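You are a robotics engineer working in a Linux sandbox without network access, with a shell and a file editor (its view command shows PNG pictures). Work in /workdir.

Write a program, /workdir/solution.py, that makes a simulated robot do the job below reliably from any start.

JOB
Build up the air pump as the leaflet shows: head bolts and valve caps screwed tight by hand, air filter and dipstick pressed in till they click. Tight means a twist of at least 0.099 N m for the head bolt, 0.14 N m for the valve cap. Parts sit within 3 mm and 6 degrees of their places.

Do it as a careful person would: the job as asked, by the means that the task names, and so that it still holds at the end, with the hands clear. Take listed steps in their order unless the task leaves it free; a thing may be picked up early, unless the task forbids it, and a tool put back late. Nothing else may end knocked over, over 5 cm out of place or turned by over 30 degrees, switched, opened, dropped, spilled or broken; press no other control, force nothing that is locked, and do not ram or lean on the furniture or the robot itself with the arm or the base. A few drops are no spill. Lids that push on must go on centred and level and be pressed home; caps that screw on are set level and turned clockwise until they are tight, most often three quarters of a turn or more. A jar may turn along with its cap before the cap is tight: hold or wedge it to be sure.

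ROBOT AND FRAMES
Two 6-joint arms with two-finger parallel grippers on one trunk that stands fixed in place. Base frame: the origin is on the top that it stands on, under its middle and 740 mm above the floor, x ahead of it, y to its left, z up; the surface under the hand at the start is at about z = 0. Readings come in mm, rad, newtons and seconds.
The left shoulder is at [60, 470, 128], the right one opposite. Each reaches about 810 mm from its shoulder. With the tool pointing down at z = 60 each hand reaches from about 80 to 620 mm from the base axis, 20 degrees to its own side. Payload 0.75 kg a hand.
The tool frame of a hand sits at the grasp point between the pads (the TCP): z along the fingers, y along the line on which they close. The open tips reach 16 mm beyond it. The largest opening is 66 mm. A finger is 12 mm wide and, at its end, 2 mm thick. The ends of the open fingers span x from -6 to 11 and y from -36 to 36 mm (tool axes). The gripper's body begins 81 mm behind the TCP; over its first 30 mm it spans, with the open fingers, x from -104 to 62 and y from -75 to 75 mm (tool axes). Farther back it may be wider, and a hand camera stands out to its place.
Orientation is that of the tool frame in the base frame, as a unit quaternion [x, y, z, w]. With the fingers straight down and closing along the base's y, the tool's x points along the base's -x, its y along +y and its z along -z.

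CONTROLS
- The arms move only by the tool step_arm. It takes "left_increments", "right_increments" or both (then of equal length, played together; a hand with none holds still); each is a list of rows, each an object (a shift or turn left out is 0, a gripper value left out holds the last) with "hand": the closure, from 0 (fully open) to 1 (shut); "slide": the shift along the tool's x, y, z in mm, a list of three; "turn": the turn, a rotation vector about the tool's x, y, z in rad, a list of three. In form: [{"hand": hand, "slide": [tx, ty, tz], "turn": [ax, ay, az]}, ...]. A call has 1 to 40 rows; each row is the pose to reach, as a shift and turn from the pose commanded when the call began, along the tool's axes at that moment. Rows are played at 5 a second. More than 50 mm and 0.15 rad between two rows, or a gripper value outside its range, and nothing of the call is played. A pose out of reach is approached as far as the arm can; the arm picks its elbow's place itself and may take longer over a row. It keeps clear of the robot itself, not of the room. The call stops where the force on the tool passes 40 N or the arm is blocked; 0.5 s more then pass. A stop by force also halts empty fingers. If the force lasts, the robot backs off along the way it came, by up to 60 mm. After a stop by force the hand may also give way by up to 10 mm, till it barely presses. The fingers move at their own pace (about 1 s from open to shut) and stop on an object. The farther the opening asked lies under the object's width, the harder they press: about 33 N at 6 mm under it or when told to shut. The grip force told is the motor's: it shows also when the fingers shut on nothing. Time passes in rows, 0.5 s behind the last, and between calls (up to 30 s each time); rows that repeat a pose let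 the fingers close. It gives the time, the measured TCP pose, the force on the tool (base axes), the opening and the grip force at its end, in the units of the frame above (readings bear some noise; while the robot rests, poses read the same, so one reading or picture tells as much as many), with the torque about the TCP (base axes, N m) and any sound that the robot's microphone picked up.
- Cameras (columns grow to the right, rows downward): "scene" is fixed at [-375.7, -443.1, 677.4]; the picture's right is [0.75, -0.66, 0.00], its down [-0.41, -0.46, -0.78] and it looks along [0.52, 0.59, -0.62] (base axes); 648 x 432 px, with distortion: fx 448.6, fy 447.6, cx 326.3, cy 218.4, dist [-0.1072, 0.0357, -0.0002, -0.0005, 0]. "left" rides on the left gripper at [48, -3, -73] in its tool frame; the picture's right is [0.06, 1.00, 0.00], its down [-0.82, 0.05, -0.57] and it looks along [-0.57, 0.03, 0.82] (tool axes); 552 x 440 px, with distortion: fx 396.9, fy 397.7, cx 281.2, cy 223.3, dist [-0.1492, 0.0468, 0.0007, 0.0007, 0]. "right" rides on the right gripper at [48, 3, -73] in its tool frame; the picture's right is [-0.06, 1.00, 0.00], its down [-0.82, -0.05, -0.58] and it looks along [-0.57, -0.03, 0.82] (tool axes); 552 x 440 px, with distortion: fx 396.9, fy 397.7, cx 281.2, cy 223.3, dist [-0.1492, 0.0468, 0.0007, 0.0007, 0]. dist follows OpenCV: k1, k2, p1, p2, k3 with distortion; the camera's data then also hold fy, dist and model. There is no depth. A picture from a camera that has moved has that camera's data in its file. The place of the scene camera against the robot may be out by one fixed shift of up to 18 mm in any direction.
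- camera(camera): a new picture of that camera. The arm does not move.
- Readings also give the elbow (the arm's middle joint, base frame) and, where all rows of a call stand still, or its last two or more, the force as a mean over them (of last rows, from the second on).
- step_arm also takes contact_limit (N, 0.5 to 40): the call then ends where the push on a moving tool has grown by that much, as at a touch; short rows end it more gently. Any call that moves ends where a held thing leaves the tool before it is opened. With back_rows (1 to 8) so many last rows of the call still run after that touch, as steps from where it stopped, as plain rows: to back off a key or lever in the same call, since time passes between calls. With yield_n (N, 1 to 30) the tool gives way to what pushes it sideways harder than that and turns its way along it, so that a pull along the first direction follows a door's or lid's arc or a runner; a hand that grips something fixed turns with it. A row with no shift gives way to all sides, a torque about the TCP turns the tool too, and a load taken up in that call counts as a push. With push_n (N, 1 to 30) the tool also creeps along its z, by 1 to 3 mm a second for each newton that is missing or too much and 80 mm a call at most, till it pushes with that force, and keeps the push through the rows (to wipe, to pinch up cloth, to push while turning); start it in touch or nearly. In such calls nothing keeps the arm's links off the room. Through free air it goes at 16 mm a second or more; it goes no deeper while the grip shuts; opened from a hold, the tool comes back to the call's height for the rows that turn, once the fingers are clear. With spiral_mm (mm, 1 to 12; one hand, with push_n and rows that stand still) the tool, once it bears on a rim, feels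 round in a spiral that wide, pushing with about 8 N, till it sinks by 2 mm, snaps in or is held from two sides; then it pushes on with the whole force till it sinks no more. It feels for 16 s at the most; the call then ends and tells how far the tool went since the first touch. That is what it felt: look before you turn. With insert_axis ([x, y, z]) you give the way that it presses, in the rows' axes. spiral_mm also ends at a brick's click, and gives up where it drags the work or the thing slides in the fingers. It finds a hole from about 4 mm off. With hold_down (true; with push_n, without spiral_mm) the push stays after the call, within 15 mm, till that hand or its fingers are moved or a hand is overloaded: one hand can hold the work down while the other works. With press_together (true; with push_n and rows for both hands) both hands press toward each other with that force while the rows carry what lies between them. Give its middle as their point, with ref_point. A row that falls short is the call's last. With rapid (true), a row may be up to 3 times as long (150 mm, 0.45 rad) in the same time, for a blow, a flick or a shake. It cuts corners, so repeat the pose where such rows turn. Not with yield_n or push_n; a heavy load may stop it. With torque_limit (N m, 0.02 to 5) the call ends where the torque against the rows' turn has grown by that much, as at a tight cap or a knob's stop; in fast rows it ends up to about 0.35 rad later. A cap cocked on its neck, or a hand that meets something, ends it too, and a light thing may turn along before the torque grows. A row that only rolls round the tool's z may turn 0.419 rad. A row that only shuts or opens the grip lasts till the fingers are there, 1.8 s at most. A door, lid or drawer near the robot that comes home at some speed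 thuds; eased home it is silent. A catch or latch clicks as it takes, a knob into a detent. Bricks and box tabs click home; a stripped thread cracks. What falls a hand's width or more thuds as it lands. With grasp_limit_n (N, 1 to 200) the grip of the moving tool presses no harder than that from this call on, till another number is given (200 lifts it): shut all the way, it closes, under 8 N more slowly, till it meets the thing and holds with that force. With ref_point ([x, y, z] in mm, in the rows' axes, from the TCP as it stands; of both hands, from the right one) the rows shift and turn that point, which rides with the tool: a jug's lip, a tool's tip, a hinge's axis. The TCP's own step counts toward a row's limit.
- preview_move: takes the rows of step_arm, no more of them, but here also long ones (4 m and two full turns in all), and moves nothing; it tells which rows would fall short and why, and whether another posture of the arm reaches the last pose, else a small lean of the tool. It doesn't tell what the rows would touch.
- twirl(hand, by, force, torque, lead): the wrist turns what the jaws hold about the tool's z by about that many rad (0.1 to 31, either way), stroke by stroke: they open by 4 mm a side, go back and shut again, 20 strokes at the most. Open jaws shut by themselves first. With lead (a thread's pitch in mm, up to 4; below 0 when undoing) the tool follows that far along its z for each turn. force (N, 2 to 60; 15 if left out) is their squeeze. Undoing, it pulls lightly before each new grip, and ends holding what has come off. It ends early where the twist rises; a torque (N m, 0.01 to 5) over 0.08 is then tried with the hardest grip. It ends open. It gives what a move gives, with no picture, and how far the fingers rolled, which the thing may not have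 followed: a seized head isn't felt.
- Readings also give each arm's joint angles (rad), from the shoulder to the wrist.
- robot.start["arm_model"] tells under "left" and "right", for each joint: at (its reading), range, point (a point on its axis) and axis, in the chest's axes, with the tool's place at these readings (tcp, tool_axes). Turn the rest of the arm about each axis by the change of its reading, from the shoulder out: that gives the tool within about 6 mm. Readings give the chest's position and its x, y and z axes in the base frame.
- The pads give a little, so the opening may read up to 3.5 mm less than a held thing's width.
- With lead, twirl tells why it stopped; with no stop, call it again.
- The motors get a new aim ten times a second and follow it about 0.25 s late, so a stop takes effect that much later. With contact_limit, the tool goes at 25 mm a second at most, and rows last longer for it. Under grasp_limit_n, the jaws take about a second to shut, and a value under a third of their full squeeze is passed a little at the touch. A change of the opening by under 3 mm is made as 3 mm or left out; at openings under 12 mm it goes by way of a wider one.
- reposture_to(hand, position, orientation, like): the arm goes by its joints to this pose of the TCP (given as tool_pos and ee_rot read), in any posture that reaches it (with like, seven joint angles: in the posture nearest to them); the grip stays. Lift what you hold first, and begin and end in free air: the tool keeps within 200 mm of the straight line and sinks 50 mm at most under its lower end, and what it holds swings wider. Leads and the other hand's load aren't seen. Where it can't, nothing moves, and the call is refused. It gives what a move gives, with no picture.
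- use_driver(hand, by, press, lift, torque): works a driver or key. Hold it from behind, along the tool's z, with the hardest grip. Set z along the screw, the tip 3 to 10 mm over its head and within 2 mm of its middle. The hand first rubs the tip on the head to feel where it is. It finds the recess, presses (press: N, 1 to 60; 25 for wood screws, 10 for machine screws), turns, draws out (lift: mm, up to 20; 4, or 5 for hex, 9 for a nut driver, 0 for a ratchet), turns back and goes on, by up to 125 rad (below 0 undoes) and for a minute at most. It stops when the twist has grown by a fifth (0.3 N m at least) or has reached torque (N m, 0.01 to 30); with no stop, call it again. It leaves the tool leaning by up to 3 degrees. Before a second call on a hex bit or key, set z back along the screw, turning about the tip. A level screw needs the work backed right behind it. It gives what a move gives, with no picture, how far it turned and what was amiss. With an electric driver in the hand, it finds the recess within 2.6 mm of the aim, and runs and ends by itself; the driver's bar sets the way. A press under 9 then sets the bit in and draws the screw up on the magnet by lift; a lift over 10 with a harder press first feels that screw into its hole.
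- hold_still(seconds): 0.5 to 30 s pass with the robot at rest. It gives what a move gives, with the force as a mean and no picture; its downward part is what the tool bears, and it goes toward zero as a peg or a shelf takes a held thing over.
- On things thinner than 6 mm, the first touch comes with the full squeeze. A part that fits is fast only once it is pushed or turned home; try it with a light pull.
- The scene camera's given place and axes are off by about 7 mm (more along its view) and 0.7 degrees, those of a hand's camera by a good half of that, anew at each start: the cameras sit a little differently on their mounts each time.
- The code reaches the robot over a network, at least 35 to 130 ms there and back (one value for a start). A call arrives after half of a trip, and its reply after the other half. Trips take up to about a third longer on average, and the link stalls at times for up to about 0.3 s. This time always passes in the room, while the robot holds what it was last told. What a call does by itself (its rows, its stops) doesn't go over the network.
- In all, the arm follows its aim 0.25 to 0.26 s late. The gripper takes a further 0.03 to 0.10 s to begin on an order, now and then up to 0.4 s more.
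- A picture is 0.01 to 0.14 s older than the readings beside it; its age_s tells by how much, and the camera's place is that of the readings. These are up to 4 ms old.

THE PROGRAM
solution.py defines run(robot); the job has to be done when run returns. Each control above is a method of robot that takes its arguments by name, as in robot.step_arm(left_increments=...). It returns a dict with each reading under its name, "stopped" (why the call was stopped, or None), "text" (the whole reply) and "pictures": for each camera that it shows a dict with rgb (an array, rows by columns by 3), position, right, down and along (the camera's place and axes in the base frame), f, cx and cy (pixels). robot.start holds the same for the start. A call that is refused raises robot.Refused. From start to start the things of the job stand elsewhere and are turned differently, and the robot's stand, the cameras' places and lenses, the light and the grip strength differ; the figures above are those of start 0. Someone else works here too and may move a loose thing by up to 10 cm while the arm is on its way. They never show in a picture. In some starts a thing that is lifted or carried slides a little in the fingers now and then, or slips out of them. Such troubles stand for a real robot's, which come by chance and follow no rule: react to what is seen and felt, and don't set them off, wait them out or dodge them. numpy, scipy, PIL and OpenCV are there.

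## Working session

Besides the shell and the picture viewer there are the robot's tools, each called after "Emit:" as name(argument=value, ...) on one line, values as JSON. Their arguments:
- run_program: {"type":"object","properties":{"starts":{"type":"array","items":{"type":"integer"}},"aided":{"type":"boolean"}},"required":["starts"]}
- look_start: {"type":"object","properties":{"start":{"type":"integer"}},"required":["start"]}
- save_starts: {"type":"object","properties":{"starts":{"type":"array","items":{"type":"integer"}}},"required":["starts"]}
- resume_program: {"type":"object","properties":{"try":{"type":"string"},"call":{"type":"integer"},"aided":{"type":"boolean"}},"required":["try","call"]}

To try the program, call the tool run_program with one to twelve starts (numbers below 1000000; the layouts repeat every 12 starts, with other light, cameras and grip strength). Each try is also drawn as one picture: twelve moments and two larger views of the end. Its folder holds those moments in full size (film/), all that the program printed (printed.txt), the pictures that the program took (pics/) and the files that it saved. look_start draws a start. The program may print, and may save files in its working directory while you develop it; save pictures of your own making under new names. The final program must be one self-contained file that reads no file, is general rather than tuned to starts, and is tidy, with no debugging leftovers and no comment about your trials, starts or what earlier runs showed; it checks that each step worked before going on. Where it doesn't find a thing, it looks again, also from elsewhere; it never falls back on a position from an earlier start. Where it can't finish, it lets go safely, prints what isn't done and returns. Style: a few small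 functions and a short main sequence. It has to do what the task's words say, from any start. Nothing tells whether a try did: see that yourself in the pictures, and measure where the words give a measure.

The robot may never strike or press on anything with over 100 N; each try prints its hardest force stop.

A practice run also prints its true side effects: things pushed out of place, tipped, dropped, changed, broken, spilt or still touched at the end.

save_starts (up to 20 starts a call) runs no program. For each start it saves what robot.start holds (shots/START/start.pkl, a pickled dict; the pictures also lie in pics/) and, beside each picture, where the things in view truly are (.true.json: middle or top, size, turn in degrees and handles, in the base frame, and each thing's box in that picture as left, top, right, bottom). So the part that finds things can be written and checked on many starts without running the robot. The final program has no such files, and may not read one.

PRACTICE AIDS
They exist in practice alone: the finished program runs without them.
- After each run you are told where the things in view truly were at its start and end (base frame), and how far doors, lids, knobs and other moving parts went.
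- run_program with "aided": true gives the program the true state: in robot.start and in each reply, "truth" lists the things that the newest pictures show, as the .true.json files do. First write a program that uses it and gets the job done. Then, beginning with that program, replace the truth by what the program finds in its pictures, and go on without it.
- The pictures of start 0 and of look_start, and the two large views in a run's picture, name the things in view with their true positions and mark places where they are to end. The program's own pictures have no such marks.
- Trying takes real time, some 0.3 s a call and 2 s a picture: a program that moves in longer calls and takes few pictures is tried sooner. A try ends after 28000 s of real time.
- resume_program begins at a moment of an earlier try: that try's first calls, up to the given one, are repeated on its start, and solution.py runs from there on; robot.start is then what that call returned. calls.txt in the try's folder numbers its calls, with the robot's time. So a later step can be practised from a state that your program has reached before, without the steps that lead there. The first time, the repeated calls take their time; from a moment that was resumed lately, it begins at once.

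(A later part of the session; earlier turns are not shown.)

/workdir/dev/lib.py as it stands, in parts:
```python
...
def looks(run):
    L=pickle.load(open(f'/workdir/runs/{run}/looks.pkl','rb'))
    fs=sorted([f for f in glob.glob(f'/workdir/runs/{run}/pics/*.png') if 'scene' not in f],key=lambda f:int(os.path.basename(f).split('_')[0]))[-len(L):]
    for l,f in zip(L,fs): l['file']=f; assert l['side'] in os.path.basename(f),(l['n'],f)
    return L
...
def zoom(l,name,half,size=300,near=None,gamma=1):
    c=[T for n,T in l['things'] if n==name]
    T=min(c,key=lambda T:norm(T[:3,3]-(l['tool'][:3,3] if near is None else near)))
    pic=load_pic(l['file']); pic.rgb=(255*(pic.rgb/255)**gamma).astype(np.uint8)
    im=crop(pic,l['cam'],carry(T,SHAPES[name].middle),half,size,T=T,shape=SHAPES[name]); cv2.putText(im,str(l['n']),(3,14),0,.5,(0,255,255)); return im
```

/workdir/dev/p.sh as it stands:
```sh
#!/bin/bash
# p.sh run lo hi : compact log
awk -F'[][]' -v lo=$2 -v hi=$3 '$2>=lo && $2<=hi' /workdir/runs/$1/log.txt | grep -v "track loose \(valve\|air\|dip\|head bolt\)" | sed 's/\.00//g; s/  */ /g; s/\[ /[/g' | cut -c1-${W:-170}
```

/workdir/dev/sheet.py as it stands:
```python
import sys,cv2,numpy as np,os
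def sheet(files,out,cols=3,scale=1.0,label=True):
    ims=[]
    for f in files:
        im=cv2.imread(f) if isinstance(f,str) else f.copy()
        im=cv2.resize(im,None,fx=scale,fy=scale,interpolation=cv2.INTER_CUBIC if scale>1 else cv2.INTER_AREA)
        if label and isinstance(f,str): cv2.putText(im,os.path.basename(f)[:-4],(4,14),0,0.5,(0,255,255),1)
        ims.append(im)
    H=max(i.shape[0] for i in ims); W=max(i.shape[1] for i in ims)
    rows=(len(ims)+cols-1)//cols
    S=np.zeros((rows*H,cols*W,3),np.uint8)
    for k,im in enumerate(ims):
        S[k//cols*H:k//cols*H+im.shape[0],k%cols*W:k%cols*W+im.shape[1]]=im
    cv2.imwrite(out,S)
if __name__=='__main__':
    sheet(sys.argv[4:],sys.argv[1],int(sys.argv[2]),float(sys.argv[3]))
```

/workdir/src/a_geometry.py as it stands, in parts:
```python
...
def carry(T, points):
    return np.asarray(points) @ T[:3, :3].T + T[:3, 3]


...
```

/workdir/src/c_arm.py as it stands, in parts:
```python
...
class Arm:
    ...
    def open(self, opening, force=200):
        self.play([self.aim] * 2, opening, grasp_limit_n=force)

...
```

View /workdir/v/s.png

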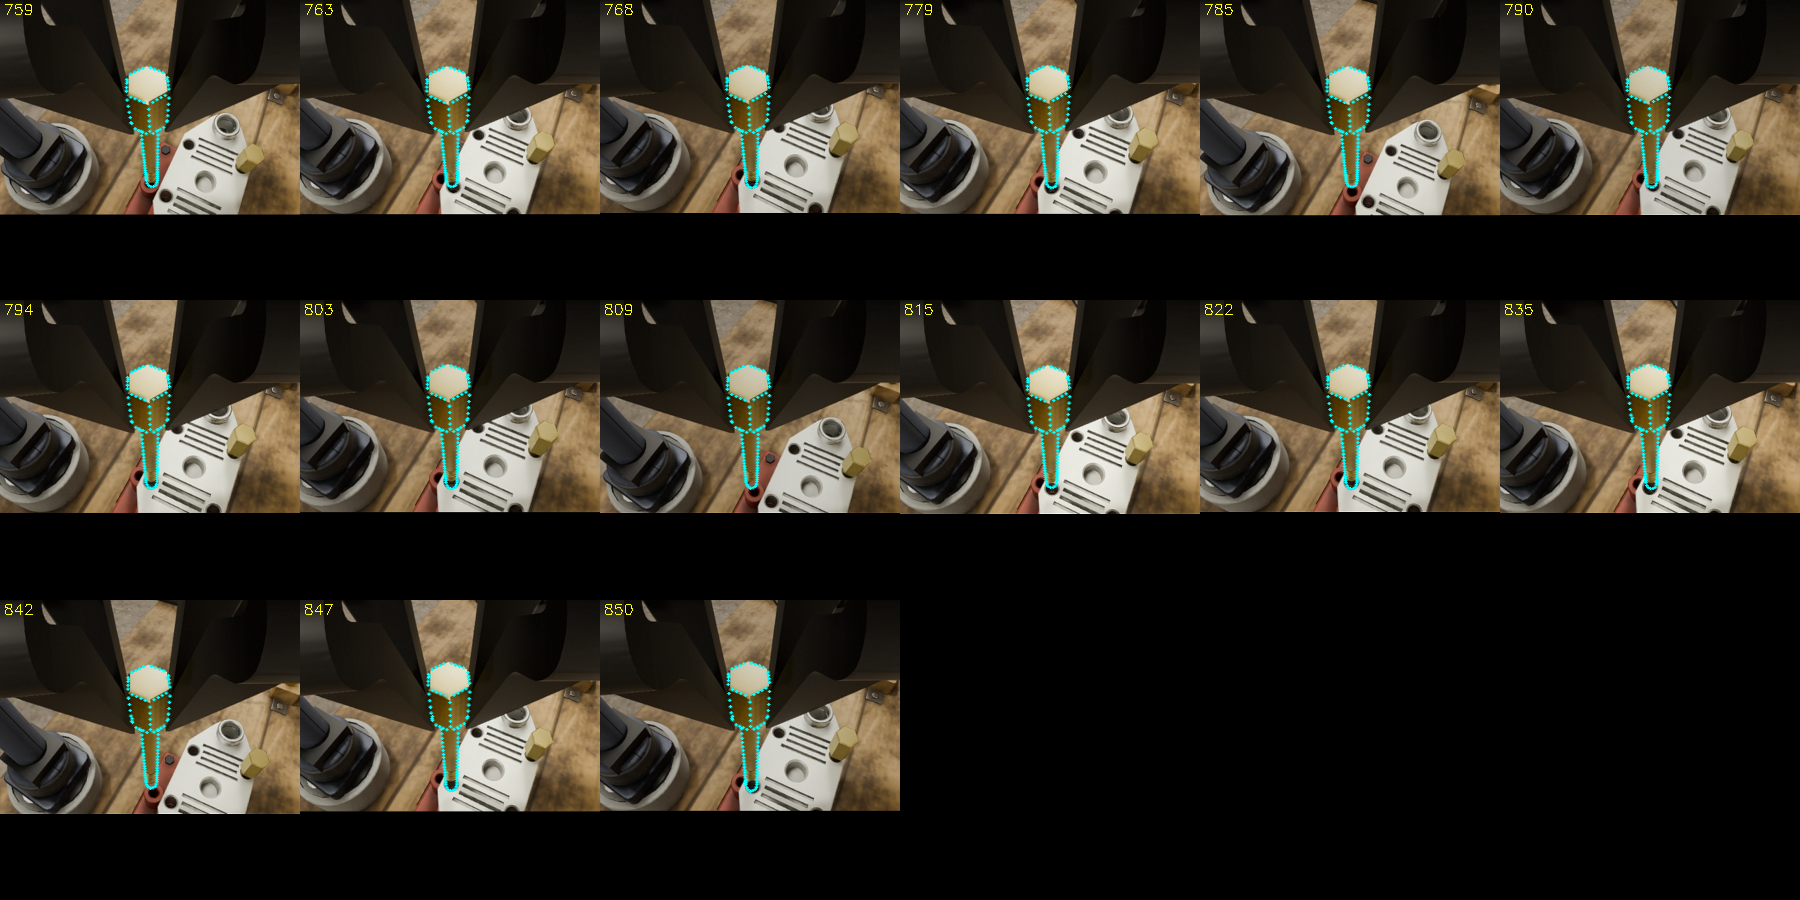

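```bash
cd /workdir && W=150 dev/p.sh 052_start50 409 476 | grep -v "track loose [^c]\|track on piston\|track held" | cut -c1-135 | head -80; W=150 dev/p.sh 052_start50 624 650 | grep -v "track loose [^c]\|track on piston\|track held" | cut -c1-135
```

```text
[409] l 13 head [0.33 -1.25 176.27] z [0.12 -0.59] yaw -90 lag [-0.39 1.46 1.76] F [-1 6 -5] M 0.01 w 57.8 28.4
[411] l 3 head [-0.78 0.60 164.65] z [-0.07 -4.16] yaw -90 lag [0.54 -0.53 1.66] F [2 -7 -2] M 0.02 w 57.8 27.8
[412] l 3 head [-1 0.18 156.37] z [0.15 -2.70] yaw -90 lag [1.05 -0.21 2.48] F [2 -6 -2] M -0.02 w 57.8 27.9
[413] l 3 head [-0.82 -0.19 152.81] z [0.27 -1.49] yaw -90 lag [1.28 0.14 1.88] F [2 -6 -2] M 0.01 w 57.8 27.6
[414] l 3 head [-0.65 0.23 149.08] z [0.12 -0.84] yaw -90 lag [1.47 -0.27 2.60] F [1 -6 -2] M -0.02 w 57.8 28.3
[415] l 3 head [-0.20 0.82 146.47] z [0.05 -0.43] yaw -90 lag [1.29 -0.86 2.22] F [1 -6 -2] M -0.02 w 57.8 28.0
[416] l 1 head [-0 0.66 146.46] z [0.05 -0.27] yaw -90 lag [1.08 -1.05 1.56] F [1 -5 -2] M -0.03 w 57.8 27.7
[417] l 1 head [0.22 0.24 146.55] z [-0.02 -0.18] yaw -90 lag [0.87 -0.86 0.80] F [1 -6 -2] M 0.03 w 57.8 28.1
[418] l 1 head [0.15 0.22 145.85] z [-0.10 -0.10] yaw -90 lag [0.98 -0.84 0.75] F [1 -6 -2] M -0.01 w 57.8 27.6
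[420] l 3 head [0.62 -0.43 138.45] z [-0.11 0.19] yaw -90 lag [-0.99 0.61 -3.33] F [-0 -2 -1] M 0.01 w 57.8 27.8
[421] l 3 head [0.67 -0.47 129.85] z [-0.12 0.19] yaw -90 lag [-1.21 0.80 -2.91] F [-0 0 -0] M -0.01 w 57.8 28.0
[422] l 3 head [0.51 -0.64 124.65] z [-0.12 0.19] yaw -90 lag [-1.25 1.11 -2.45] F [0 -0 -1] M 0.01 w 57.8 28.5
[423] l 3 head [0.56 0.51 121.36] z [-0.20 0.11] yaw -90 lag [-1.40 0.21 -2.15] F [0 -1 -1] M -0 w 57.8 28.2
[424] l 3 head [0.30 0.31 118.37] z [0.03 -0.14] yaw -90 lag [-1.36 0.34 -2.16] F [-0 -0 -1] M -0.03 w 57.8 28.2
[425] l 1 head [0.30 0.31 118.07] z [0.03 -0.14] yaw -90 lag [-1.40 0.33 -2.43] F [0 0 -1] M -0.02 w 57.8 27.7
[427] l 1 head [0.58 0.02 116.29] z [0.04 0.08] yaw -90 lag [-1.09 0.13 1.55] F [1 -3 -2] M 0 w 57.8 27.8
[428] l 3 head [0.69 -0.43 115.79] z [0.04 0.24] yaw -90 lag [-1.40 0.52 0.05] F [-1 -2 -0] M 0.01 w 57.8 27.7
[429] l 1 head [0.70 -0.22 115.39] z [0.04 0.24] yaw -90 lag [-1.67 0.40 0.44] F [0 2 -2] M 0.01 w 57.8 28.1
[430] l 1 head [0.56 0.31 115.11] z [0.12 -0.16] yaw -90 lag [-1.85 -0.03 0.74] F [-1 5 -4] M 0.02 w 57.8 27.9
[431] l 3 head [0.82 -1.54 114.27] z [-0.03 0.32] yaw -90 lag [-2.26 1.65 -0.46] F [-0 -2 7] M 0.03 w 57.8 28.2
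[432] l 3 head [0.78 -1.53 114.27] z [-0.20 0.33] yaw -90 lag [-2.50 2.38 -2.46] F [0 -0 5] M 0.05 w 57.8 27.4
[433] l 3 head [0.81 -1.56 114.25] z [-0.27 0.73] yaw -90 lag [-2.80 3.01 -4.46] F [0 -4 10] M 0 w 57.8 27.2
[434] l 3 head [0.78 -1.44 114.15] z [-0.19 0.65] yaw -90 lag [-3.11 3.61 -6.37] F [-0 1 8] M 0.03 w 57.8 27.6
[435] l 3 head [0.69 -1.44 114.15] z [-0.19 0.65] yaw -90 lag [-3.31 4.23 -8.38] F [1 -3 12] M 0.02 w 57.8 27.9
[436] l 1 head [1.40 -2.25 114.34] z [-0.19 0.98] yaw -90 lag [-0.70 0.70 -0.20] F [0 -3 -4] M -0.04 w 57.8 28.4
[438] l 3 head [1.33 -0.29 116.08] z [-0.03 0.49] yaw -90 lag [-1.09 -0.87 1.99] F [0 -1 -5] M 0.01 w 57.8 28.1
[439] l 3 head [1.26 0.65 117.79] z [0.13 0.33] yaw -90 lag [-1.74 -1.81 3.45] F [-0 -0 -6] M -0.02 w 57.8 28.4
[440] l 3 head [1.20 0.40 122.39] z [-0.12 0.09] yaw -90 lag [-2.26 -1.79 1.85] F [0 -0 -4] M 0.02 w 57.8 27.9
[441] l 2 head [1.19 -0.01 123.98] z [-0.11 0.09] yaw -90 lag [-2.82 -1.50 2.06] F [1 0 -6] M 0 w 57.8 27.6
[443] l 4 head [0.09 0.22 177.77] z [0.13 -0.16] yaw -90 lag [-0.17 -0.18 0.27] F [1 -1 -4] M 0 w 57.8 27.6
[445] l 3 head [0.15 0.35 168.97] z [0.06 0.28] yaw -90 lag [-0.64 -0.21 -1.07] F [1 -4 -2] M 0.02 w 57.8 27.8
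[446] l 3 head [0.33 -0.13 161.46] z [-0.02 0.36] yaw -90 lag [-0.75 0.19 -2.76] F [0 0 -0] M -0.01 w 57.8 28.1
[447] l 3 head [0.37 -0.48 154.86] z [-0.02 0.36] yaw -90 lag [-0.81 0.55 -2.35] F [-0 -0 -1] M -0 w 57.8 28.1
[448] l 3 head [-0.59 0.17 149.29] z [-0.03 -0.29] yaw -90 lag [0.11 0.24 -0.30] F [-0 2 -4] M 0 w 57.8 27.6
[449] l 3 head [-0.66 0.61 147.89] z [-0.12 -0.37] yaw -90 lag [0.41 -0.12 -1.89] F [-0 -0 -0] M 0.01 w 57.8 27.7
[450] l 2 head [-0.99 -0.12 145.48] z [0.11 0.04] yaw -90 lag [0.96 0.31 -1.58] F [0 -0 -1] M 0.01 w 57.8 28.1
[452] l 3 head [-0.32 0.59 136.19] z [0.04 0.20] yaw -90 lag [-0.54 -0.91 -1.29] F [0 0 0] M 0.01 w 57.8 27.9
[453] l 3 head [0.23 -1.06 128.39] z [0.04 0.21] yaw -90 lag [-1 0.56 -0.76] F [-0 -1 -1] M 0.02 w 57.8 28.7
[454] l 3 head [0.35 -0.33 125.19] z [0.04 0.21] yaw -90 lag [-1.11 0.31 -1.72] F [1 -1 0] M -0 w 57.8 28.6
[455] l 3 head [0.57 -0.36 121.70] z [0.04 0.04] yaw -90 lag [-1.38 0.44 -1.22] F [0 -0 -0] M -0.03 w 57.8 28.1
[456] l 3 head [0.69 -0.34 119.60] z [0.04 0.04] yaw -90 lag [-1.68 0.50 -2.12] F [-0 -1 -1] M 0.01 w 57.8 27.8
[457] l 2 head [0.60 -0.48 117.69] z [0.04 0.20] yaw -90 lag [-1.85 0.65 -2.02] F [0 -1 -1] M -0 w 57.8 27.9
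[459] l 1 head [0.62 0.34 117.26] z [0.03 -0.02] yaw -90 lag [-1 -0.92 0.03] F [-0 -0 -3] M -0.01 w 57.8 27.8
[460] l 1 head [1.20 0.17 117.15] z [-0.21 -0.09] yaw -90 lag [-1.73 -0.77 0.13] F [0 -0 -2] M 0.01 w 57.8 28.1
[461] l 1 head [1.20 0.17 117.15] z [-0.21 -0.09] yaw -90 lag [-2.27 -0.76 0.13] F [1 -4 -2] M -0.01 w 57.8 28.4
[462] l 1 head [1.10 0.27 117.15] z [-0.21 -0.09] yaw -90 lag [-2.72 -0.85 0.13] F [1 -2 -3] M -0.03 w 57.8 27.8
[463] l 1 head [0.27 0.15 117.15] z [-0.13 -0.02] yaw -90 lag [-2.40 -0.75 0.13] F [0 -4 -4] M -0.05 w 57.8 28.1
[464] l 3 head [-0.45 -0.72 115.83] z [-0.04 0.22] yaw -90 lag [-1.70 0.05 -0.57] F [0 -1 -2] M 0.01 w 57.8 28.0
[465] l 1 head [-0.70 -0.32 115.44] z [0.12 0.22] yaw -90 lag [-1.38 -0.10 -0.17] F [0 2 -1] M 0.01 w 57.8 28.1
[466] l 1 head [-0.92 0.52 114.66] z [0.20 -0.19] yaw -90 lag [-0.93 -0.78 0.63] F [-1 2 -3] M 0 w 57.8 28.4
[467] l 1 head [-0.92 0.36 114.65] z [0.19 -0.02] yaw -90 lag [-0.55 -0.82 0.63] F [-1 3 -3] M 0.02 w 57.8 28.0
[468] l 1 head [-0.80 -0.01 114.65] z [0.12 -0.11] yaw -90 lag [-0.28 -0.48 0.63] F [-0 5 -4] M 0.01 w 57.8 27.9
[469] l 1 head [-0.06 0.02 114.75] z [0.02 -0.18] yaw -90 lag [-0.67 -0.47 0.53] F [0 1 -2] M 0.01 w 57.8 27.9
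[470] l 3 head [0.30 -1.23 114.42] z [-0.13 0.30] yaw -90 lag [-0.97 0.65 -1.17] F [1 -0 8] M 0.06 w 57.8 27.5
[471] l 3 head [0.21 -1.34 114.41] z [-0.13 0.63] yaw -90 lag [-0.89 1.20 -3.17] F [1 -1 10] M 0 w 57.8 28.2
[472] l 3 head [0.21 -1.23 114.31] z [-0.12 0.63] yaw -90 lag [-0.87 1.67 -5.08] F [0 -2 8] M 0.02 w 57.8 28.2
[473] l 3 head [0.23 -1.31 114.30] z [-0.20 0.87] yaw -90 lag [-0.85 2.18 -7.09] F [1 -2 12] M 0.02 w 57.8 27.9
[474] l 1 head [0.89 -1.51 114.39] z [-0.36 0.87] yaw -90 lag [-0.60 0.20 -0.10] F [0 -3 -3] M 0.01 w 57.8 26.9
[476] l 3 head [1.08 0.45 115.23] z [-0.38 0.43] yaw -90 lag [-0.91 -1.22 2.84] F [-0 -1 -5] M 0.04 w 57.8 28.1
[624] l 2 head [0.91 0.28 117.86] z [-0.02 -0.14] yaw -89 lag [-1.95 -1.47 -4.26] F [-1 0 -2] M 0.01 w 57.8 28.1
[626] l 3 head [1.24 -1.66 114.58] z [-0.20 0.33] yaw -89 lag [-1.40 1.25 0.62] F [0 -2 -2] M -0.03 w 57.8 28.3
[627] l 2 head [0.83 0.56 113.14] z [-0.07 -0.32] yaw -89 lag [-1.60 0.04 2.11] F [1 -8 -2] M -0.03 w 57.8 27.8
[628] l 3 head [0.64 -0.03 112.01] z [-0.03 -0] yaw -89 lag [-1.74 0.38 1.22] F [2 -6 -2] M -0.01 w 57.8 27.7
[629] l 3 head [0.45 0.28 110.21] z [-0.03 -0] yaw -89 lag [-1.77 0.08 1.02] F [1 -5 -2] M 0.01 w 57.8 27.7
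[630] l 3 head [0.38 -0.07 108.29] z [-0.10 0.24] yaw -89 lag [-1.78 0.36 0.92] F [-0 -2 -2] M -0.02 w 57.8 27.3
[631] l 3 head [0.28 -0.17 108.29] z [-0.10 0.24] yaw -89 lag [-1.75 0.43 -1.08] F [-0 4 1] M 0.05 w 57.8 28.3
[632] l 3 head [0.28 -0.17 108.19] z [-0.10 0.24] yaw -89 lag [-1.75 0.40 -2.99] F [-0 0 6] M 0.02 w 57.8 28.4
[633] l 3 head [0.30 -0.15 108.19] z [-0.20 0.16] yaw -89 lag [-1.75 0.37 -5] F [1 2 9] M 0.02 w 57.8 28.1
[634] l 3 head [0.29 -0.25 108.19] z [-0.21 0.17] yaw -89 lag [-1.76 0.45 -7] F [-1 1 14] M -0 w 57.8 28.1
[635] l 3 head [0.29 -0.30 108.18] z [-0.20 0.33] yaw -89 lag [-1.77 0.43 -9] F [-1 0 16] M -0.04 w 57.8 28.0
[636] l 1 head [0.58 -0.65 108.27] z [-0.20 0.49] yaw -89 lag [-0.30 0.30 -0.10] F [1 -3 -4] M 0.01 w 57.8 27.5
[638] l 1 tcp [0.46 -4.50 126.10] z [-0.12 9.20] yaw -89 lag [-1.10 0.10 -0.88] F [1 -3 2] M -0.08 w 57.8 28.2
[639] l 2 tcp [0.15 -5.09 126.19] z [-0.04 8.96] yaw -89 lag [-0.80 0.70 -0.98] F [1 -3 0] M 0.02 w 65.9 0.0
[640] l 6 tcp [0.49 -5.01 160.58] z [-0.06 8.80] yaw -89 lag [-1.30 0.40 -0.38] F [0 -0 -3] M 0 w 65.9 0.0
[641] track loose crankcase 0.66 moved [-0.27 0.02 0.02] at [153.41 37.47 0.07] r[0 0.03 0.98]
[641] track on head 0.79 moved [-0.30 -0.43 0.09] at [-0.25 -0.27 108.08] r[0.03 0.53 -179.99]
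[641] SITS head True [-0.25 -0.27 0.08] 0.3
[641] === step 5 set_bolt ((22, 22),) clock 735 real 1207 cpu 104
[643] l 19 tcp [83.90 363.37 259.81] z [-0.16 -1.26] yaw -30 lag [-1.18 -2.14 0.14] F [1 -0 -3] M 0.03 w 65.9 0.0
[646] r 14 tcp [46.82 -179.96 158.63] z [-4.03 -9.51] yaw 66 lag [-1.92 2.64 2.97] F [-1 -4 -1] M 0.02 w 65.6 0.1
[647] track loose crankcase 0.67 moved [-0.04 0.42 0.55] at [153.36 37.53 0.10] r[-0 0.02 0.95]
[647] track on barrel 0.79 moved [0.15 -0.08 -0.08] at [0.02 -0.25 57.94] r[0.21 -0.10 0.02]
[647] track on head 0.72 moved [-0.05 0.02 0.19] at [-0.28 -0.29 108.22] r[0.40 0.33 -179.96]
```

```bash
cd /workdir && W=150 dev/p.sh 052_start58 1385 1500 | grep -v "track loose [^c]\|track on \(piston\|barrel\|head bolt\)" | cut -c1-135 | head -130
```

```text
[1387] CHOICE right ['9.0/-2/20', '15.0/-2/20', '8.0/10/20', '15.0/10/20']
[1389] r 9 tcp [-13.66 -179.78 83.65] z [5.37 19.32] yaw 75 lag [-0.94 1.91 -1.91] F [-1 5 0] M 0.05 w 66.0 0.0
[1392] r 3 tcp [-12.32 -168.71 52.80] z [5.56 18.85] yaw 75 lag [0.31 0.71 0.66] F [-0 -2 0] M 0.06 w 66.0 0.1
[1394] r 2 tcp [-11.99 -167.85 52.68] z [5.48 19.16] yaw 75 lag [0.41 -0.39 0.76] F [1 -1 1] M -0.03 w 37.9 0.1
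[1395] r 3 tcp [-10.98 -167.77 44.14] z [5.79 19.03] yaw 75 lag [-0.80 -0.10 -1.16] F [-1 0 2] M 0 w 37.9 0.1
[1396] r 3 tcp [-13.06 -167.55 37.72] z [5.37 19.02] yaw 75 lag [1.15 -0.20 -0.91] F [1 0 2] M 0 w 37.9 0.0
[1397] r 3 tcp [-13.16 -167.63 34.33] z [5.32 18.96] yaw 75 lag [1.95 -0.16 -1.19] F [1 1 2] M -0.05 w 37.9 0.0
[1398] r 3 tcp [-12.35 -167.54 31.33] z [5.46 19.01] yaw 75 lag [1.91 -0.28 -0.51] F [-0 1 2] M -0.03 w 37.9 0.0
[1399] r 3 tcp [-11.47 -167.64 29.63] z [5.48 19.01] yaw 75 lag [1.29 -0.25 -0.81] F [0 1 1] M -0.02 w 37.9 0.1
[1400] r 2 tcp [-11.55 -167.92 28.64] z [5.40 18.95] yaw 75 lag [1.34 0.03 -1.12] F [-0 1 2] M -0.02 w 37.9 0.0
[1402] r 2 tcp [-10.82 -167.58 28.41] z [5.49 18.86] yaw 75 lag [-0.57 0.14 -0.09] F [-0 -1 4] M 0.03 w 28.1 12.0
[1403] r 3 valve cap [-10.34 -167.56 8.79] z [-0.20 0.35] yaw 75 lag [-0.70 0 1.20] F [-1 0 -4] M 0 w 28.1 12.5
[1404] r 3 valve cap [-12.07 -168.38 17.58] z [0.17 -0.15] yaw 75 lag [0.67 1.10 1.01] F [-1 1 -4] M -0 w 28.1 12.2
[1405] r 3 valve cap [-11.42 -167.53 22.37] z [0.14 -0.07] yaw 75 lag [0.45 0.69 1.20] F [-1 1 -4] M 0.01 w 28.1 11.1
[1406] r 3 valve cap [-11.22 -167.13 25.58] z [0.16 -0.08] yaw 75 lag [0.35 0.29 2] F [-0 1 -4] M 0.08 w 28.1 12.6
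[1407] r 3 valve cap [-10.02 -168.03 30.45] z [-0.19 0.09] yaw 74 lag [-0.88 0.99 1] F [1 1 -3] M -0.04 w 28.1 11.4
[1410] r 21 valve cap [-0.38 47.60 164.83] z [-0.15 0.68] yaw 91 lag [-0.07 -0.42 3.14] F [2 8 1] M 0.02 w 28.1 12.1
[1411] track held valve cap 0.63 moved [0.05 -0.21 0.37] at [9.53 -0.03 26.32] r[98.46 -128.90 -18.40]
[1411] track loose crankcase 0.64 moved [-0.16 -0.11 0.08] at [154.64 51.39 -0.25] r[-0.07 0.10 0.59]
[1411] track on head 0.66 moved [-0.01 -0.05 0.08] at [-0.26 -0.55 108.07] r[-0.07 -0.19 0]
[1411] track on valve spring 0.60 moved [-0.02 0.01 -0.01] at [-0.52 47.84 127.53] r[-0.63 -0.47 -15]
[1412] r 3 valve cap [-2.53 49.38 158.48] z [-0.15 1.08] yaw 91 lag [2.53 -1.80 2.75] F [2 10 0] M 0.01 w 28.1 12.3
[1413] r 3 valve cap [-2.36 47.82 155.90] z [-0.02 0.83] yaw 90 lag [3.47 -1.29 2.35] F [1 10 1] M 0.01 w 28.1 12.3
[1414] r 2 valve cap [-2.05 47.16 155.20] z [-0.18 0.51] yaw 90 lag [4.27 -0.69 1.95] F [1 6 1] M -0.01 w 28.1 12.3
[1415] track held valve cap 0.62 moved [-0 -0.06 0.04] at [9.58 -0.03 26.26] r[98.43 -128.87 -18.44]
[1415] track loose crankcase 0.67 moved [0.07 0.01 0.10] at [154.64 51.38 -0.23] r[-0.07 0.10 0.59]
[1415] track on head 0.67 moved [0.01 -0.03 0.07] at [-0.26 -0.55 108.07] r[-0.07 -0.19 0]
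[1415] track on valve spring 0.25 moved [0 0 0] at [-0.52 47.84 127.53] r[-0.63 -0.46 -15]
[1416] r 3 valve cap [-0.80 47.21 151.25] z [-0.23 0.23] yaw 90 lag [-0.15 0.26 0.12] F [1 10 1] M -0.03 w 28.1 12.5
[1417] r 3 valve cap [-0.74 47.54 150.35] z [-0.31 0.15] yaw 90 lag [-0.04 -0.06 -1.98] F [1 8 0] M -0 w 28.1 12.6
[1418] r 3 valve cap [-0.09 47.64 147.67] z [-0.30 -0.02] yaw 90 lag [-0.55 -0.08 -2.28] F [2 8 0] M 0 w 28.1 12.1
[1419] r 2 valve cap [-0.17 46.68 143.93] z [-0.16 0.40] yaw 90 lag [-0.55 0.74 -0.44] F [1 0 -2] M 0.03 w 28.1 12.1
[1420] track held valve cap 0.61 moved [-0.01 0.01 0.01] at [9.57 -0.01 26.26] r[98.46 -128.85 -18.39]
[1420] track loose crankcase 0.70 moved [0.05 0.01 0.02] at [154.65 51.38 -0.22] r[-0.06 0.09 0.59]
[1420] track on head 0.70 moved [0.01 -0 0.01] at [-0.26 -0.55 108.07] r[-0.07 -0.19 0]
[1421] r 1 valve cap [-0.45 48.11 144.81] z [-0.06 0.05] yaw 90 lag [0.47 -1.03 -1.05] F [2 8 -0] M -0.02 w 28.1 12.1
[1422] r 3 valve cap [-0.22 48.08 144.23] z [-0.06 -0.12] yaw 90 lag [0.24 -1.15 -1.95] F [2 8 1] M -0.03 w 28.1 11.4
[1423] r 3 valve cap [-0.30 48.20 142.53] z [-0.06 -0.12] yaw 90 lag [0.32 -1.43 -1.75] F [0 4 -2] M -0.06 w 28.1 12.4
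[1424] r 1 valve cap [-0.19 47.29 141.58] z [-0.14 0.13] yaw 90 lag [0.20 -0.88 -0.85] F [2 8 0] M -0.04 w 28.1 12.2
[1425] r 3 valve cap [-0.19 47.19 141.68] z [-0.14 0.13] yaw 90 lag [0.19 -0.79 -2.45] F [2 8 -1] M -0.01 w 28.1 12.2
[1426] r 3 valve cap [0.26 46.90 139.06] z [-0.40 0.12] yaw 91 lag [-0.12 -0.48 -1.35] F [2 9 0] M -0.05 w 28.1 11.6
[1427] r 3 valve cap [0.58 47.18 138.99] z [-0.40 -0.05] yaw 91 lag [-0.60 -0.49 -2.75] F [0 3 -1] M -0.01 w 28.1 11.8
[1428] r 3 valve cap [-0.21 47.54 137.14] z [-0.13 -0.13] yaw 90 lag [-0.28 -0.75 -2.35] F [1 1 1] M -0.05 w 28.1 11.8
[1429] r 3 valve cap [-0.62 47.87 134.14] z [-0.08 0.11] yaw 91 lag [0.11 -1.11 -0.85] F [-0 -5 2] M 0.02 w 28.1 11.9
[1430] r 3 valve cap [-0.61 47.82 134.11] z [-0.14 0.20] yaw 90 lag [0.11 -1.19 -2.35] F [-0 -3 2] M 0.03 w 28.1 12.0
[1431] r 3 valve cap [-0.69 47.84 134.09] z [-0.17 0.12] yaw 90 lag [0.21 -1.27 -3.85] F [1 4 2] M -0.02 w 28.1 11.9
[1432] r 3 valve cap [-0.69 48.01 134.02] z [-0.26 -0.27] yaw 90 lag [0.36 -1.34 -5.25] F [1 6 3] M -0.09 w 28.1 12.4
[1433] r 3 valve cap [-0.62 48.06 134.15] z [-0.18 -0.36] yaw 90 lag [0.34 -1.44 -6.85] F [-1 -5 7] M -0.03 w 28.1 11.9
[1434] r 3 valve cap [-0.49 48.01 134.12] z [-0.26 -0.28] yaw 90 lag [0.25 -1.55 -8.35] F [-1 -8 6] M -0.03 w 28.1 12.1
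[1435] r 1 valve cap [-0.80 48.11 134.02] z [-0.26 -0.28] yaw 90 lag [0.30 -0.10 0.10] F [0 0 -9] M -0.04 w 28.1 11.8
[1436] track held valve cap 0.60 moved [-0.01 -0.44 -0.13] at [10.02 -0 26.22] r[98.07 -128.34 -18.94]
[1437] r 1 tcp [-0.43 47.61 165.14] z [0.47 21.40] yaw 90 lag [-0.06 -0.44 -2.96] F [-0 -5 -3] M 0.01 w 28.1 12.0
[1438] r 2 tcp [-0.33 47.91 165.25] z [0.47 21.40] yaw 90 lag [-0.16 -0.74 -3.06] F [0 -1 0] M 0 w 36.0 0.1
[1439] r 6 tcp [-1.44 47.47 199.40] z [0.08 21.50] yaw 91 lag [0.54 -0.54 -2.06] F [-1 -7 -2] M -0.03 w 36.0 0.1
[1440] track on valve cap 0.52 moved [-1.85 -7.03 -5.48] at [-2.25 40.53 128.04] r[-0.91 -3.01 15]
[1443] r 6 tcp [7.84 9.54 194.91] z [-6.34 18.73] yaw 110 lag [0.13 -0.82 -0.33] F [1 8 1] M 0 w 66.0 0.1
[1444] track loose crankcase 0.68 moved [0.33 -0.34 -0.20] at [154.61 51.60 -0.21] r[-0.08 0.09 0.58]
[1444] track on valve cap 0.31 moved [0 0 0] at [-2.29 40.60 128.09] r[-0.91 -3.01 15]
[1447] r 15 tcp [-23.05 14.02 194.74] z [12.71 15.10] yaw 51 lag [-2 1.37 -0.07] F [-0 -5 -2] M -0.04 w 66.0 0.0
[1448] track loose crankcase 0.66 moved [-0.24 0.15 -0] at [154.58 51.63 -0.21] r[-0.10 0.07 0.58]
[1448] track on valve cap 0.38 moved [0 0 0] at [-2.28 40.59 128.11] r[-0.90 -2.99 15]
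[1448] SITS valve cap False [-1.93 -6.89 -5.40] 2.9
[1448] PRINT set_cap: the valve cap does not sit right
[1449] r 1 tcp [-23.61 13.21 194.53] z [12.63 14.71] yaw 50 lag [0.74 1.19 0] F [0 6 0] M 0.02 w 66.0 0.1
[1450] l 1 tcp [77.47 346.81 258.90] z [-0.20 -2.05] yaw -30 lag [0.60 0 1.10] F [2 -1 3] M -0.01 w 66.0 0.0
[1453] r 19 tcp [-9.01 -120.31 224.73] z [-0.38 -19.02] yaw 89 lag [-1.80 -0.99 -0.36] F [0 7 1] M -0.01 w 66.0 0.1
[1454] track loose crankcase 0.68 moved [0.09 -0.32 -0.15] at [154.92 51.53 -0.21] r[-0.10 0.08 0.49]
[1457] r 8 tcp [-66.20 -173.80 114.98] z [-0.42 -9.51] yaw 86 lag [-0.91 1.26 -0.42] F [1 5 0] M 0.02 w 66.0 0.1
[1458] track loose crankcase 0.66 moved [-0.12 0.11 -0.04] at [154.87 51.63 -0.21] r[-0.10 0.08 0.49]
[1462] CHOICE right ['15.0/5/20', '15.0/5/20', '3.2/-5/20', '15.0/-5/20']
[1464] r 9 tcp [-66.24 -173.81 83.55] z [0.12 19.81] yaw 90 lag [1.85 0.24 -2] F [-0 5 -1] M 0.06 w 66.0 0.1
[1467] r 3 tcp [-63.82 -164.76 53.08] z [0.46 19.75] yaw 90 lag [-0.41 1.35 0.12] F [-0 0 2] M -0.01 w 66.0 0.0
[1469] r 2 tcp [-64.98 -164.60 51.64] z [0.15 19.61] yaw 90 lag [0.79 1.55 1.72] F [-0 -1 1] M 0.02 w 37.9 0.1
[1470] r 3 tcp [-63.30 -163.28 44.13] z [0.38 19.61] yaw 90 lag [-1.09 -0.63 -1.82] F [-0 1 2] M -0.01 w 37.9 0.0
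[1471] r 3 tcp [-63.06 -162.95 37.42] z [0.45 19.60] yaw 90 lag [-1.47 -0.93 -1.43] F [0 0 2] M -0.03 w 37.9 0.1
[1472] r 3 tcp [-62.90 -162.95 34.50] z [0.56 19.50] yaw 90 lag [-2.10 -0.94 -2.16] F [0 -1 2] M -0.01 w 37.9 0.0
[1473] r 3 tcp [-63.54 -162.73 32.33] z [0.46 19.75] yaw 90 lag [-1.91 -1.14 -2.43] F [0 0 2] M 0.02 w 37.9 0.0
[1474] r 3 tcp [-63.67 -163.49 30.03] z [0.41 19.68] yaw 90 lag [-1.94 -0.48 -2.13] F [-1 1 2] M 0.03 w 37.9 0.0
[1475] r 3 tcp [-63.49 -162.88 28.03] z [0.43 19.67] yaw 90 lag [-2.19 -1.05 -2.01] F [0 0 2] M 0.01 w 37.9 0.1
[1477] r 2 tcp [-64.64 -162.13 27.73] z [0.33 19.89] yaw 90 lag [1.52 -0.64 0.08] F [1 1 5] M 0.01 w 28.3 12.0
[1478] r 3 valve cap [-65.06 -164.05 8.26] z [-0.01 0.05] yaw 90 lag [0.10 1.60 1.60] F [1 -0 -5] M -0.03 w 28.3 12.4
[1479] r 3 valve cap [-65.38 -162.21 16.90] z [0.06 0.03] yaw 90 lag [0.21 0.54 1.64] F [-0 -0 -4] M -0.01 w 28.3 11.9
[1480] r 3 valve cap [-65.46 -163.14 21.80] z [0.10 0.03] yaw 90 lag [0.38 1.44 1.93] F [-0 1 -4] M -0.04 w 28.3 12.4
[1481] r 3 valve cap [-65.95 -163.87 26.50] z [0.13 0.02] yaw 90 lag [0.99 2.42 1.23] F [-1 1 -4] M -0.04 w 28.3 12.3
[1482] r 3 valve cap [-64.86 -162.49 30.63] z [0.16 0.01] yaw 90 lag [0.38 1.75 0.71] F [0 1 -4] M -0.03 w 28.3 12.5
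[1485] r 21 valve cap [-1.41 48.04 165.80] z [-0.04 0.53] yaw 76 lag [0.92 -0.80 2.20] F [2 9 2] M 0 w 28.3 12.6
[1486] track held valve cap 0.60 moved [0.17 0.28 0.02] at [9.54 -0.07 26.14] r[116.04 -116.73 -21.08]
[1487] r 3 valve cap [-0.63 48.12 162.46] z [-0.40 0.06] yaw 75 lag [0.15 0.12 -1.16] F [2 9 3] M -0.04 w 28.3 12.3
[1488] r 3 valve cap [-0.53 47.99 162.56] z [-0.55 -0.34] yaw 75 lag [0.19 0.16 -4.26] F [1 9 5] M -0 w 28.3 12.1
[1489] r 3 valve cap [-0.66 48.18 160.27] z [-0.46 -0.27] yaw 75 lag [0.36 -0.14 -4.98] F [-0 4 5] M 0 w 28.6 13.1
[1490] r 3 valve cap [-0.98 47.58 157.18] z [-0.23 0.03] yaw 75 lag [0.63 0.13 -4.88] F [-0 -4 2] M -0.07 w 28.3 12.6
[1491] r 2 valve cap [-0.86 47.68 156.88] z [-0.26 0.03] yaw 75 lag [0.75 0.04 -6.95] F [-1 -1 4] M -0.04 w 28.3 12.9
[1492] r 2 valve cap [-0.83 48.15 156.70] z [-0.29 -0.13] yaw 75 lag [0.91 -0.35 -8.82] F [-0 1 5] M 0.02 w 28.3 12.5
[1493] r 2 valve cap [-0.37 48.93 155.22] z [-0.34 -0.29] yaw 75 lag [0.65 -1.28 -9.21] F [-0 2 5] M 0.02 w 28.3 12.4
[1494] track held valve cap 0.27 moved [0 0 0] at [9.54 -0.07 26.14] r[116.04 -116.73 -21.08]
[1494] PRINT set_cap: the valve cap has slipped
[1495] r 1 valve cap [0.12 50.50 155.63] z [-0.42 -0.69] yaw 75 lag [-0.05 -1.45 -0.73] F [2 9 0] M 0.02 w 28.3 12.3
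[1496] r 7 valve cap [0.25 48.30 193.80] z [-0.44 -0.36] yaw 75 lag [-0.45 0.35 1.07] F [-1 -9 -4] M 0.01 w 28.3 12.3
[1498] r 18 valve cap [-61.26 -161.93 31.99] z [-0.34 -0.72] yaw 90 lag [-2.66 -0.18 -2.08] F [1 0 1] M 0 w 28.3 12.5
[1499] track held valve cap 0.29 moved [0 0 0] at [9.54 -0.07 26.14] r[116.04 -116.73 -21.08]
[1499] PRINT set_cap: the valve cap has slipped
[1500] r 1 valve cap [-60.45 -161.80 31.50] z [-0.46 -0.80] yaw 90 lag [-0.57 0.15 0.10] F [0 3 -2] M 0.03 w 28.3 12.3
```

```bash
cd /workdir && cat > /tmp/v.py <<'EOF'
exec(open('/workdir/dev/lib.py').read())
L=[l for l in looks('052_start58') if 1420<=l['n']<=1500]
ims=[]
for l in L:
    if l['n'] in (1420,1436,1440,1444,1448,1486,1494,1499):
        pump=[T for n,T in l['things'] if n=='crankcase'][0]
        near=carry(pump,(0,48,140)) if l['n']<1480 else None
        ims.append(zoom(l,'valve cap',45,440,near=near))
sheet(ims,'/workdir/v/s.png',4)
EOF
python3 /tmp/v.py
```

```text
(no output)
```

View /workdir/v/s.png

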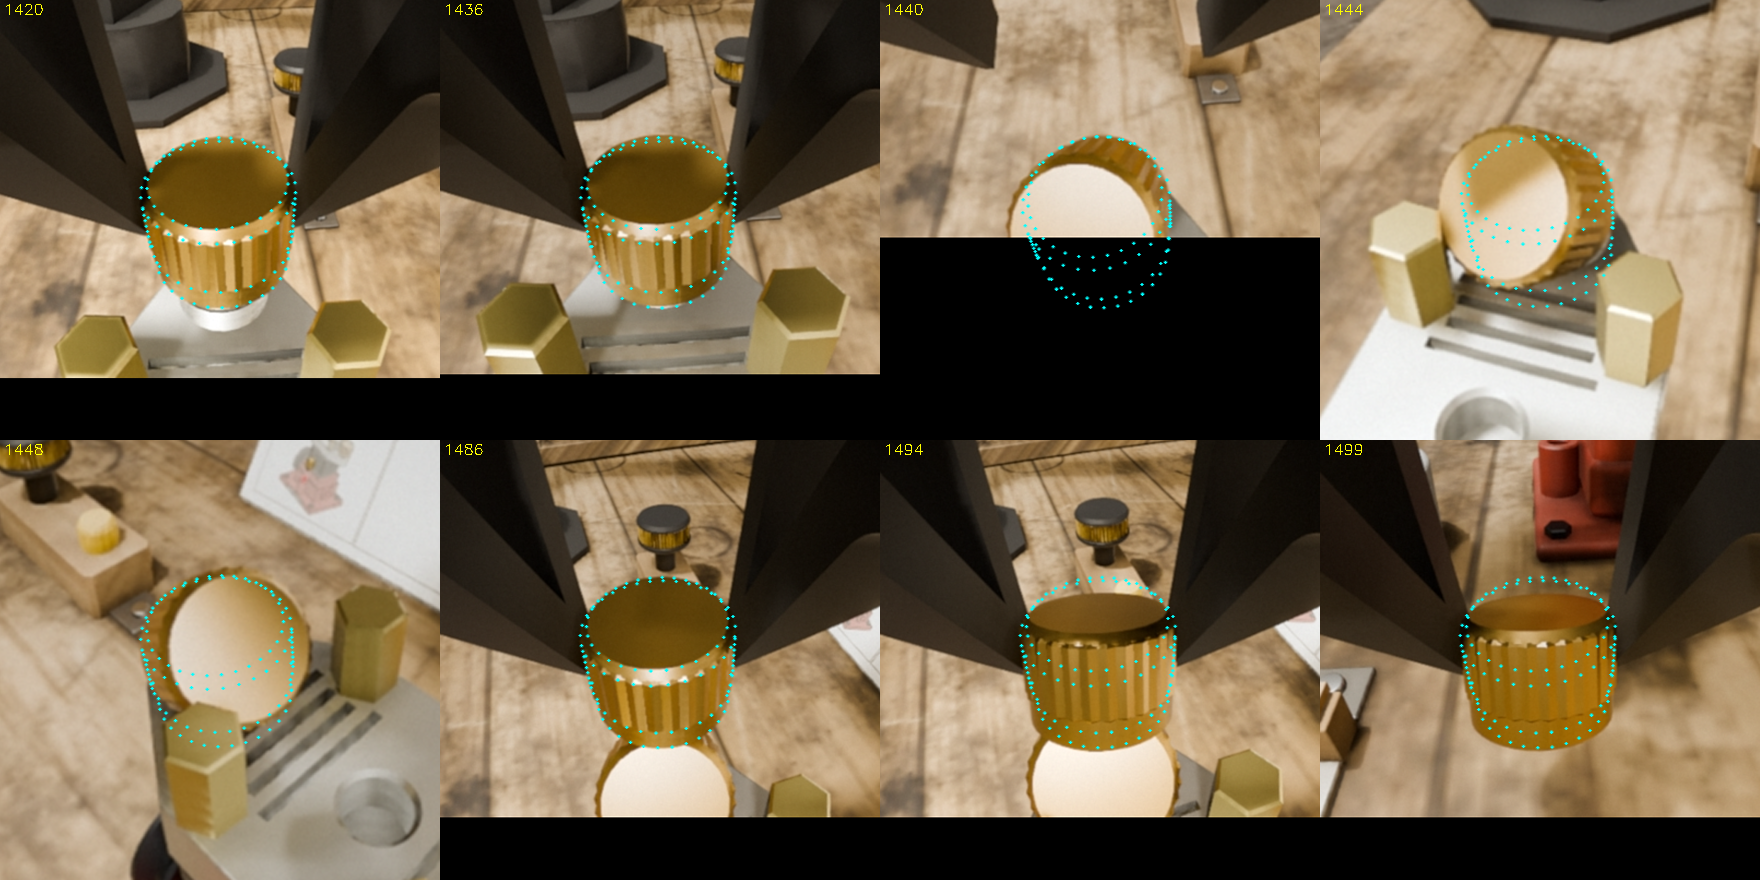

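```bash
cd /workdir && W=150 dev/p.sh 052_start56 715 1157 | grep "PRINT\|CAND\|EXAMINE\|CHOICE\|TEXT\|track loose head bolt\|SITS\|===" | cut -c1-150 | awk 'NR<110'
```

```text
[715] PRINT set_bolt: the head bolt does not go in
[741] CHOICE right ['15.0/3/0', '15.0/3/0', '9.9/38/0', '15.0/36/0']
[822] SITS head bolt True [-0.32 -1.41 -1.45] 0.6
[822] === step 7 set_bolt ((-22, 22),) clock 906 real 1496 cpu 122
[830] CHOICE right ['13.5/-123/14', '15.0/-122/14', '8.6/157/14', '15.0/156/14']
[837] PRINT set_bolt: the head bolt is not where it was
[895] CAND head bolt 0.44@93,104,4 0.42@206,-170,5 0.41@200,-364,4 0.38@204,-13,4 0.36@76,101,4 0.35@204,-101,4 0.33@208,148,4 0.29@218,284,5 0.28@192
[912] EXAMINE head bolt True [206.64 -169.70 57.20] tilt 1 toward -82
[921] CHOICE right ['5.9/-2/14', '15.0/-2/14', '8.6/157/14', '15.0/155/14']
[951] PRINT set_bolt: the fingers missed the head bolt
[965] CHOICE right ['4.4/47/14', '15.0/46/14', '5.2/-163/14', '15.0/-164/14']
[1030] SITS head bolt True [0.04 -0.09 0.13] 0.3
[1030] === step 8 set_bolt ((22, -22),) clock 1189 real 1777 cpu 193
[1041] PRINT set_bolt: the head bolt is not where it was
[1097] CAND head bolt 0.49@95,105,4 0.42@305,91,4 0.42@69,104,4 0.41@203,-366,3 0.39@204,-18,4 0.35@227,-160,4 0.34@227,-231,4 0.31@202,-154,5 0.30@94
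[1114] EXAMINE head bolt False [202.08 -314.33 6.47] tilt 87 toward 90
[1130] EXAMINE head bolt False [223.26 -211.38 5.39] tilt 88 toward -84
[1144] TEXT step_arm {} stops so far: 1, the hardest at 42 N | stopped in row 9 (right hand): the force on the tool passed its limit at 42 N (the read
[1144] PRINT set_bolt: the right hand was stopped on its way
[1154] NOCHOICE right 54
[1156] NOCHOICE left 54
[1156] NOCHOICE right 1008
[1156] NOCHOICE left 1008
[1156] NOCHOICE right 1008
[1156] NOCHOICE left 1008
[1156] PRINT set_bolt: no hand has room to take the head bolt
```

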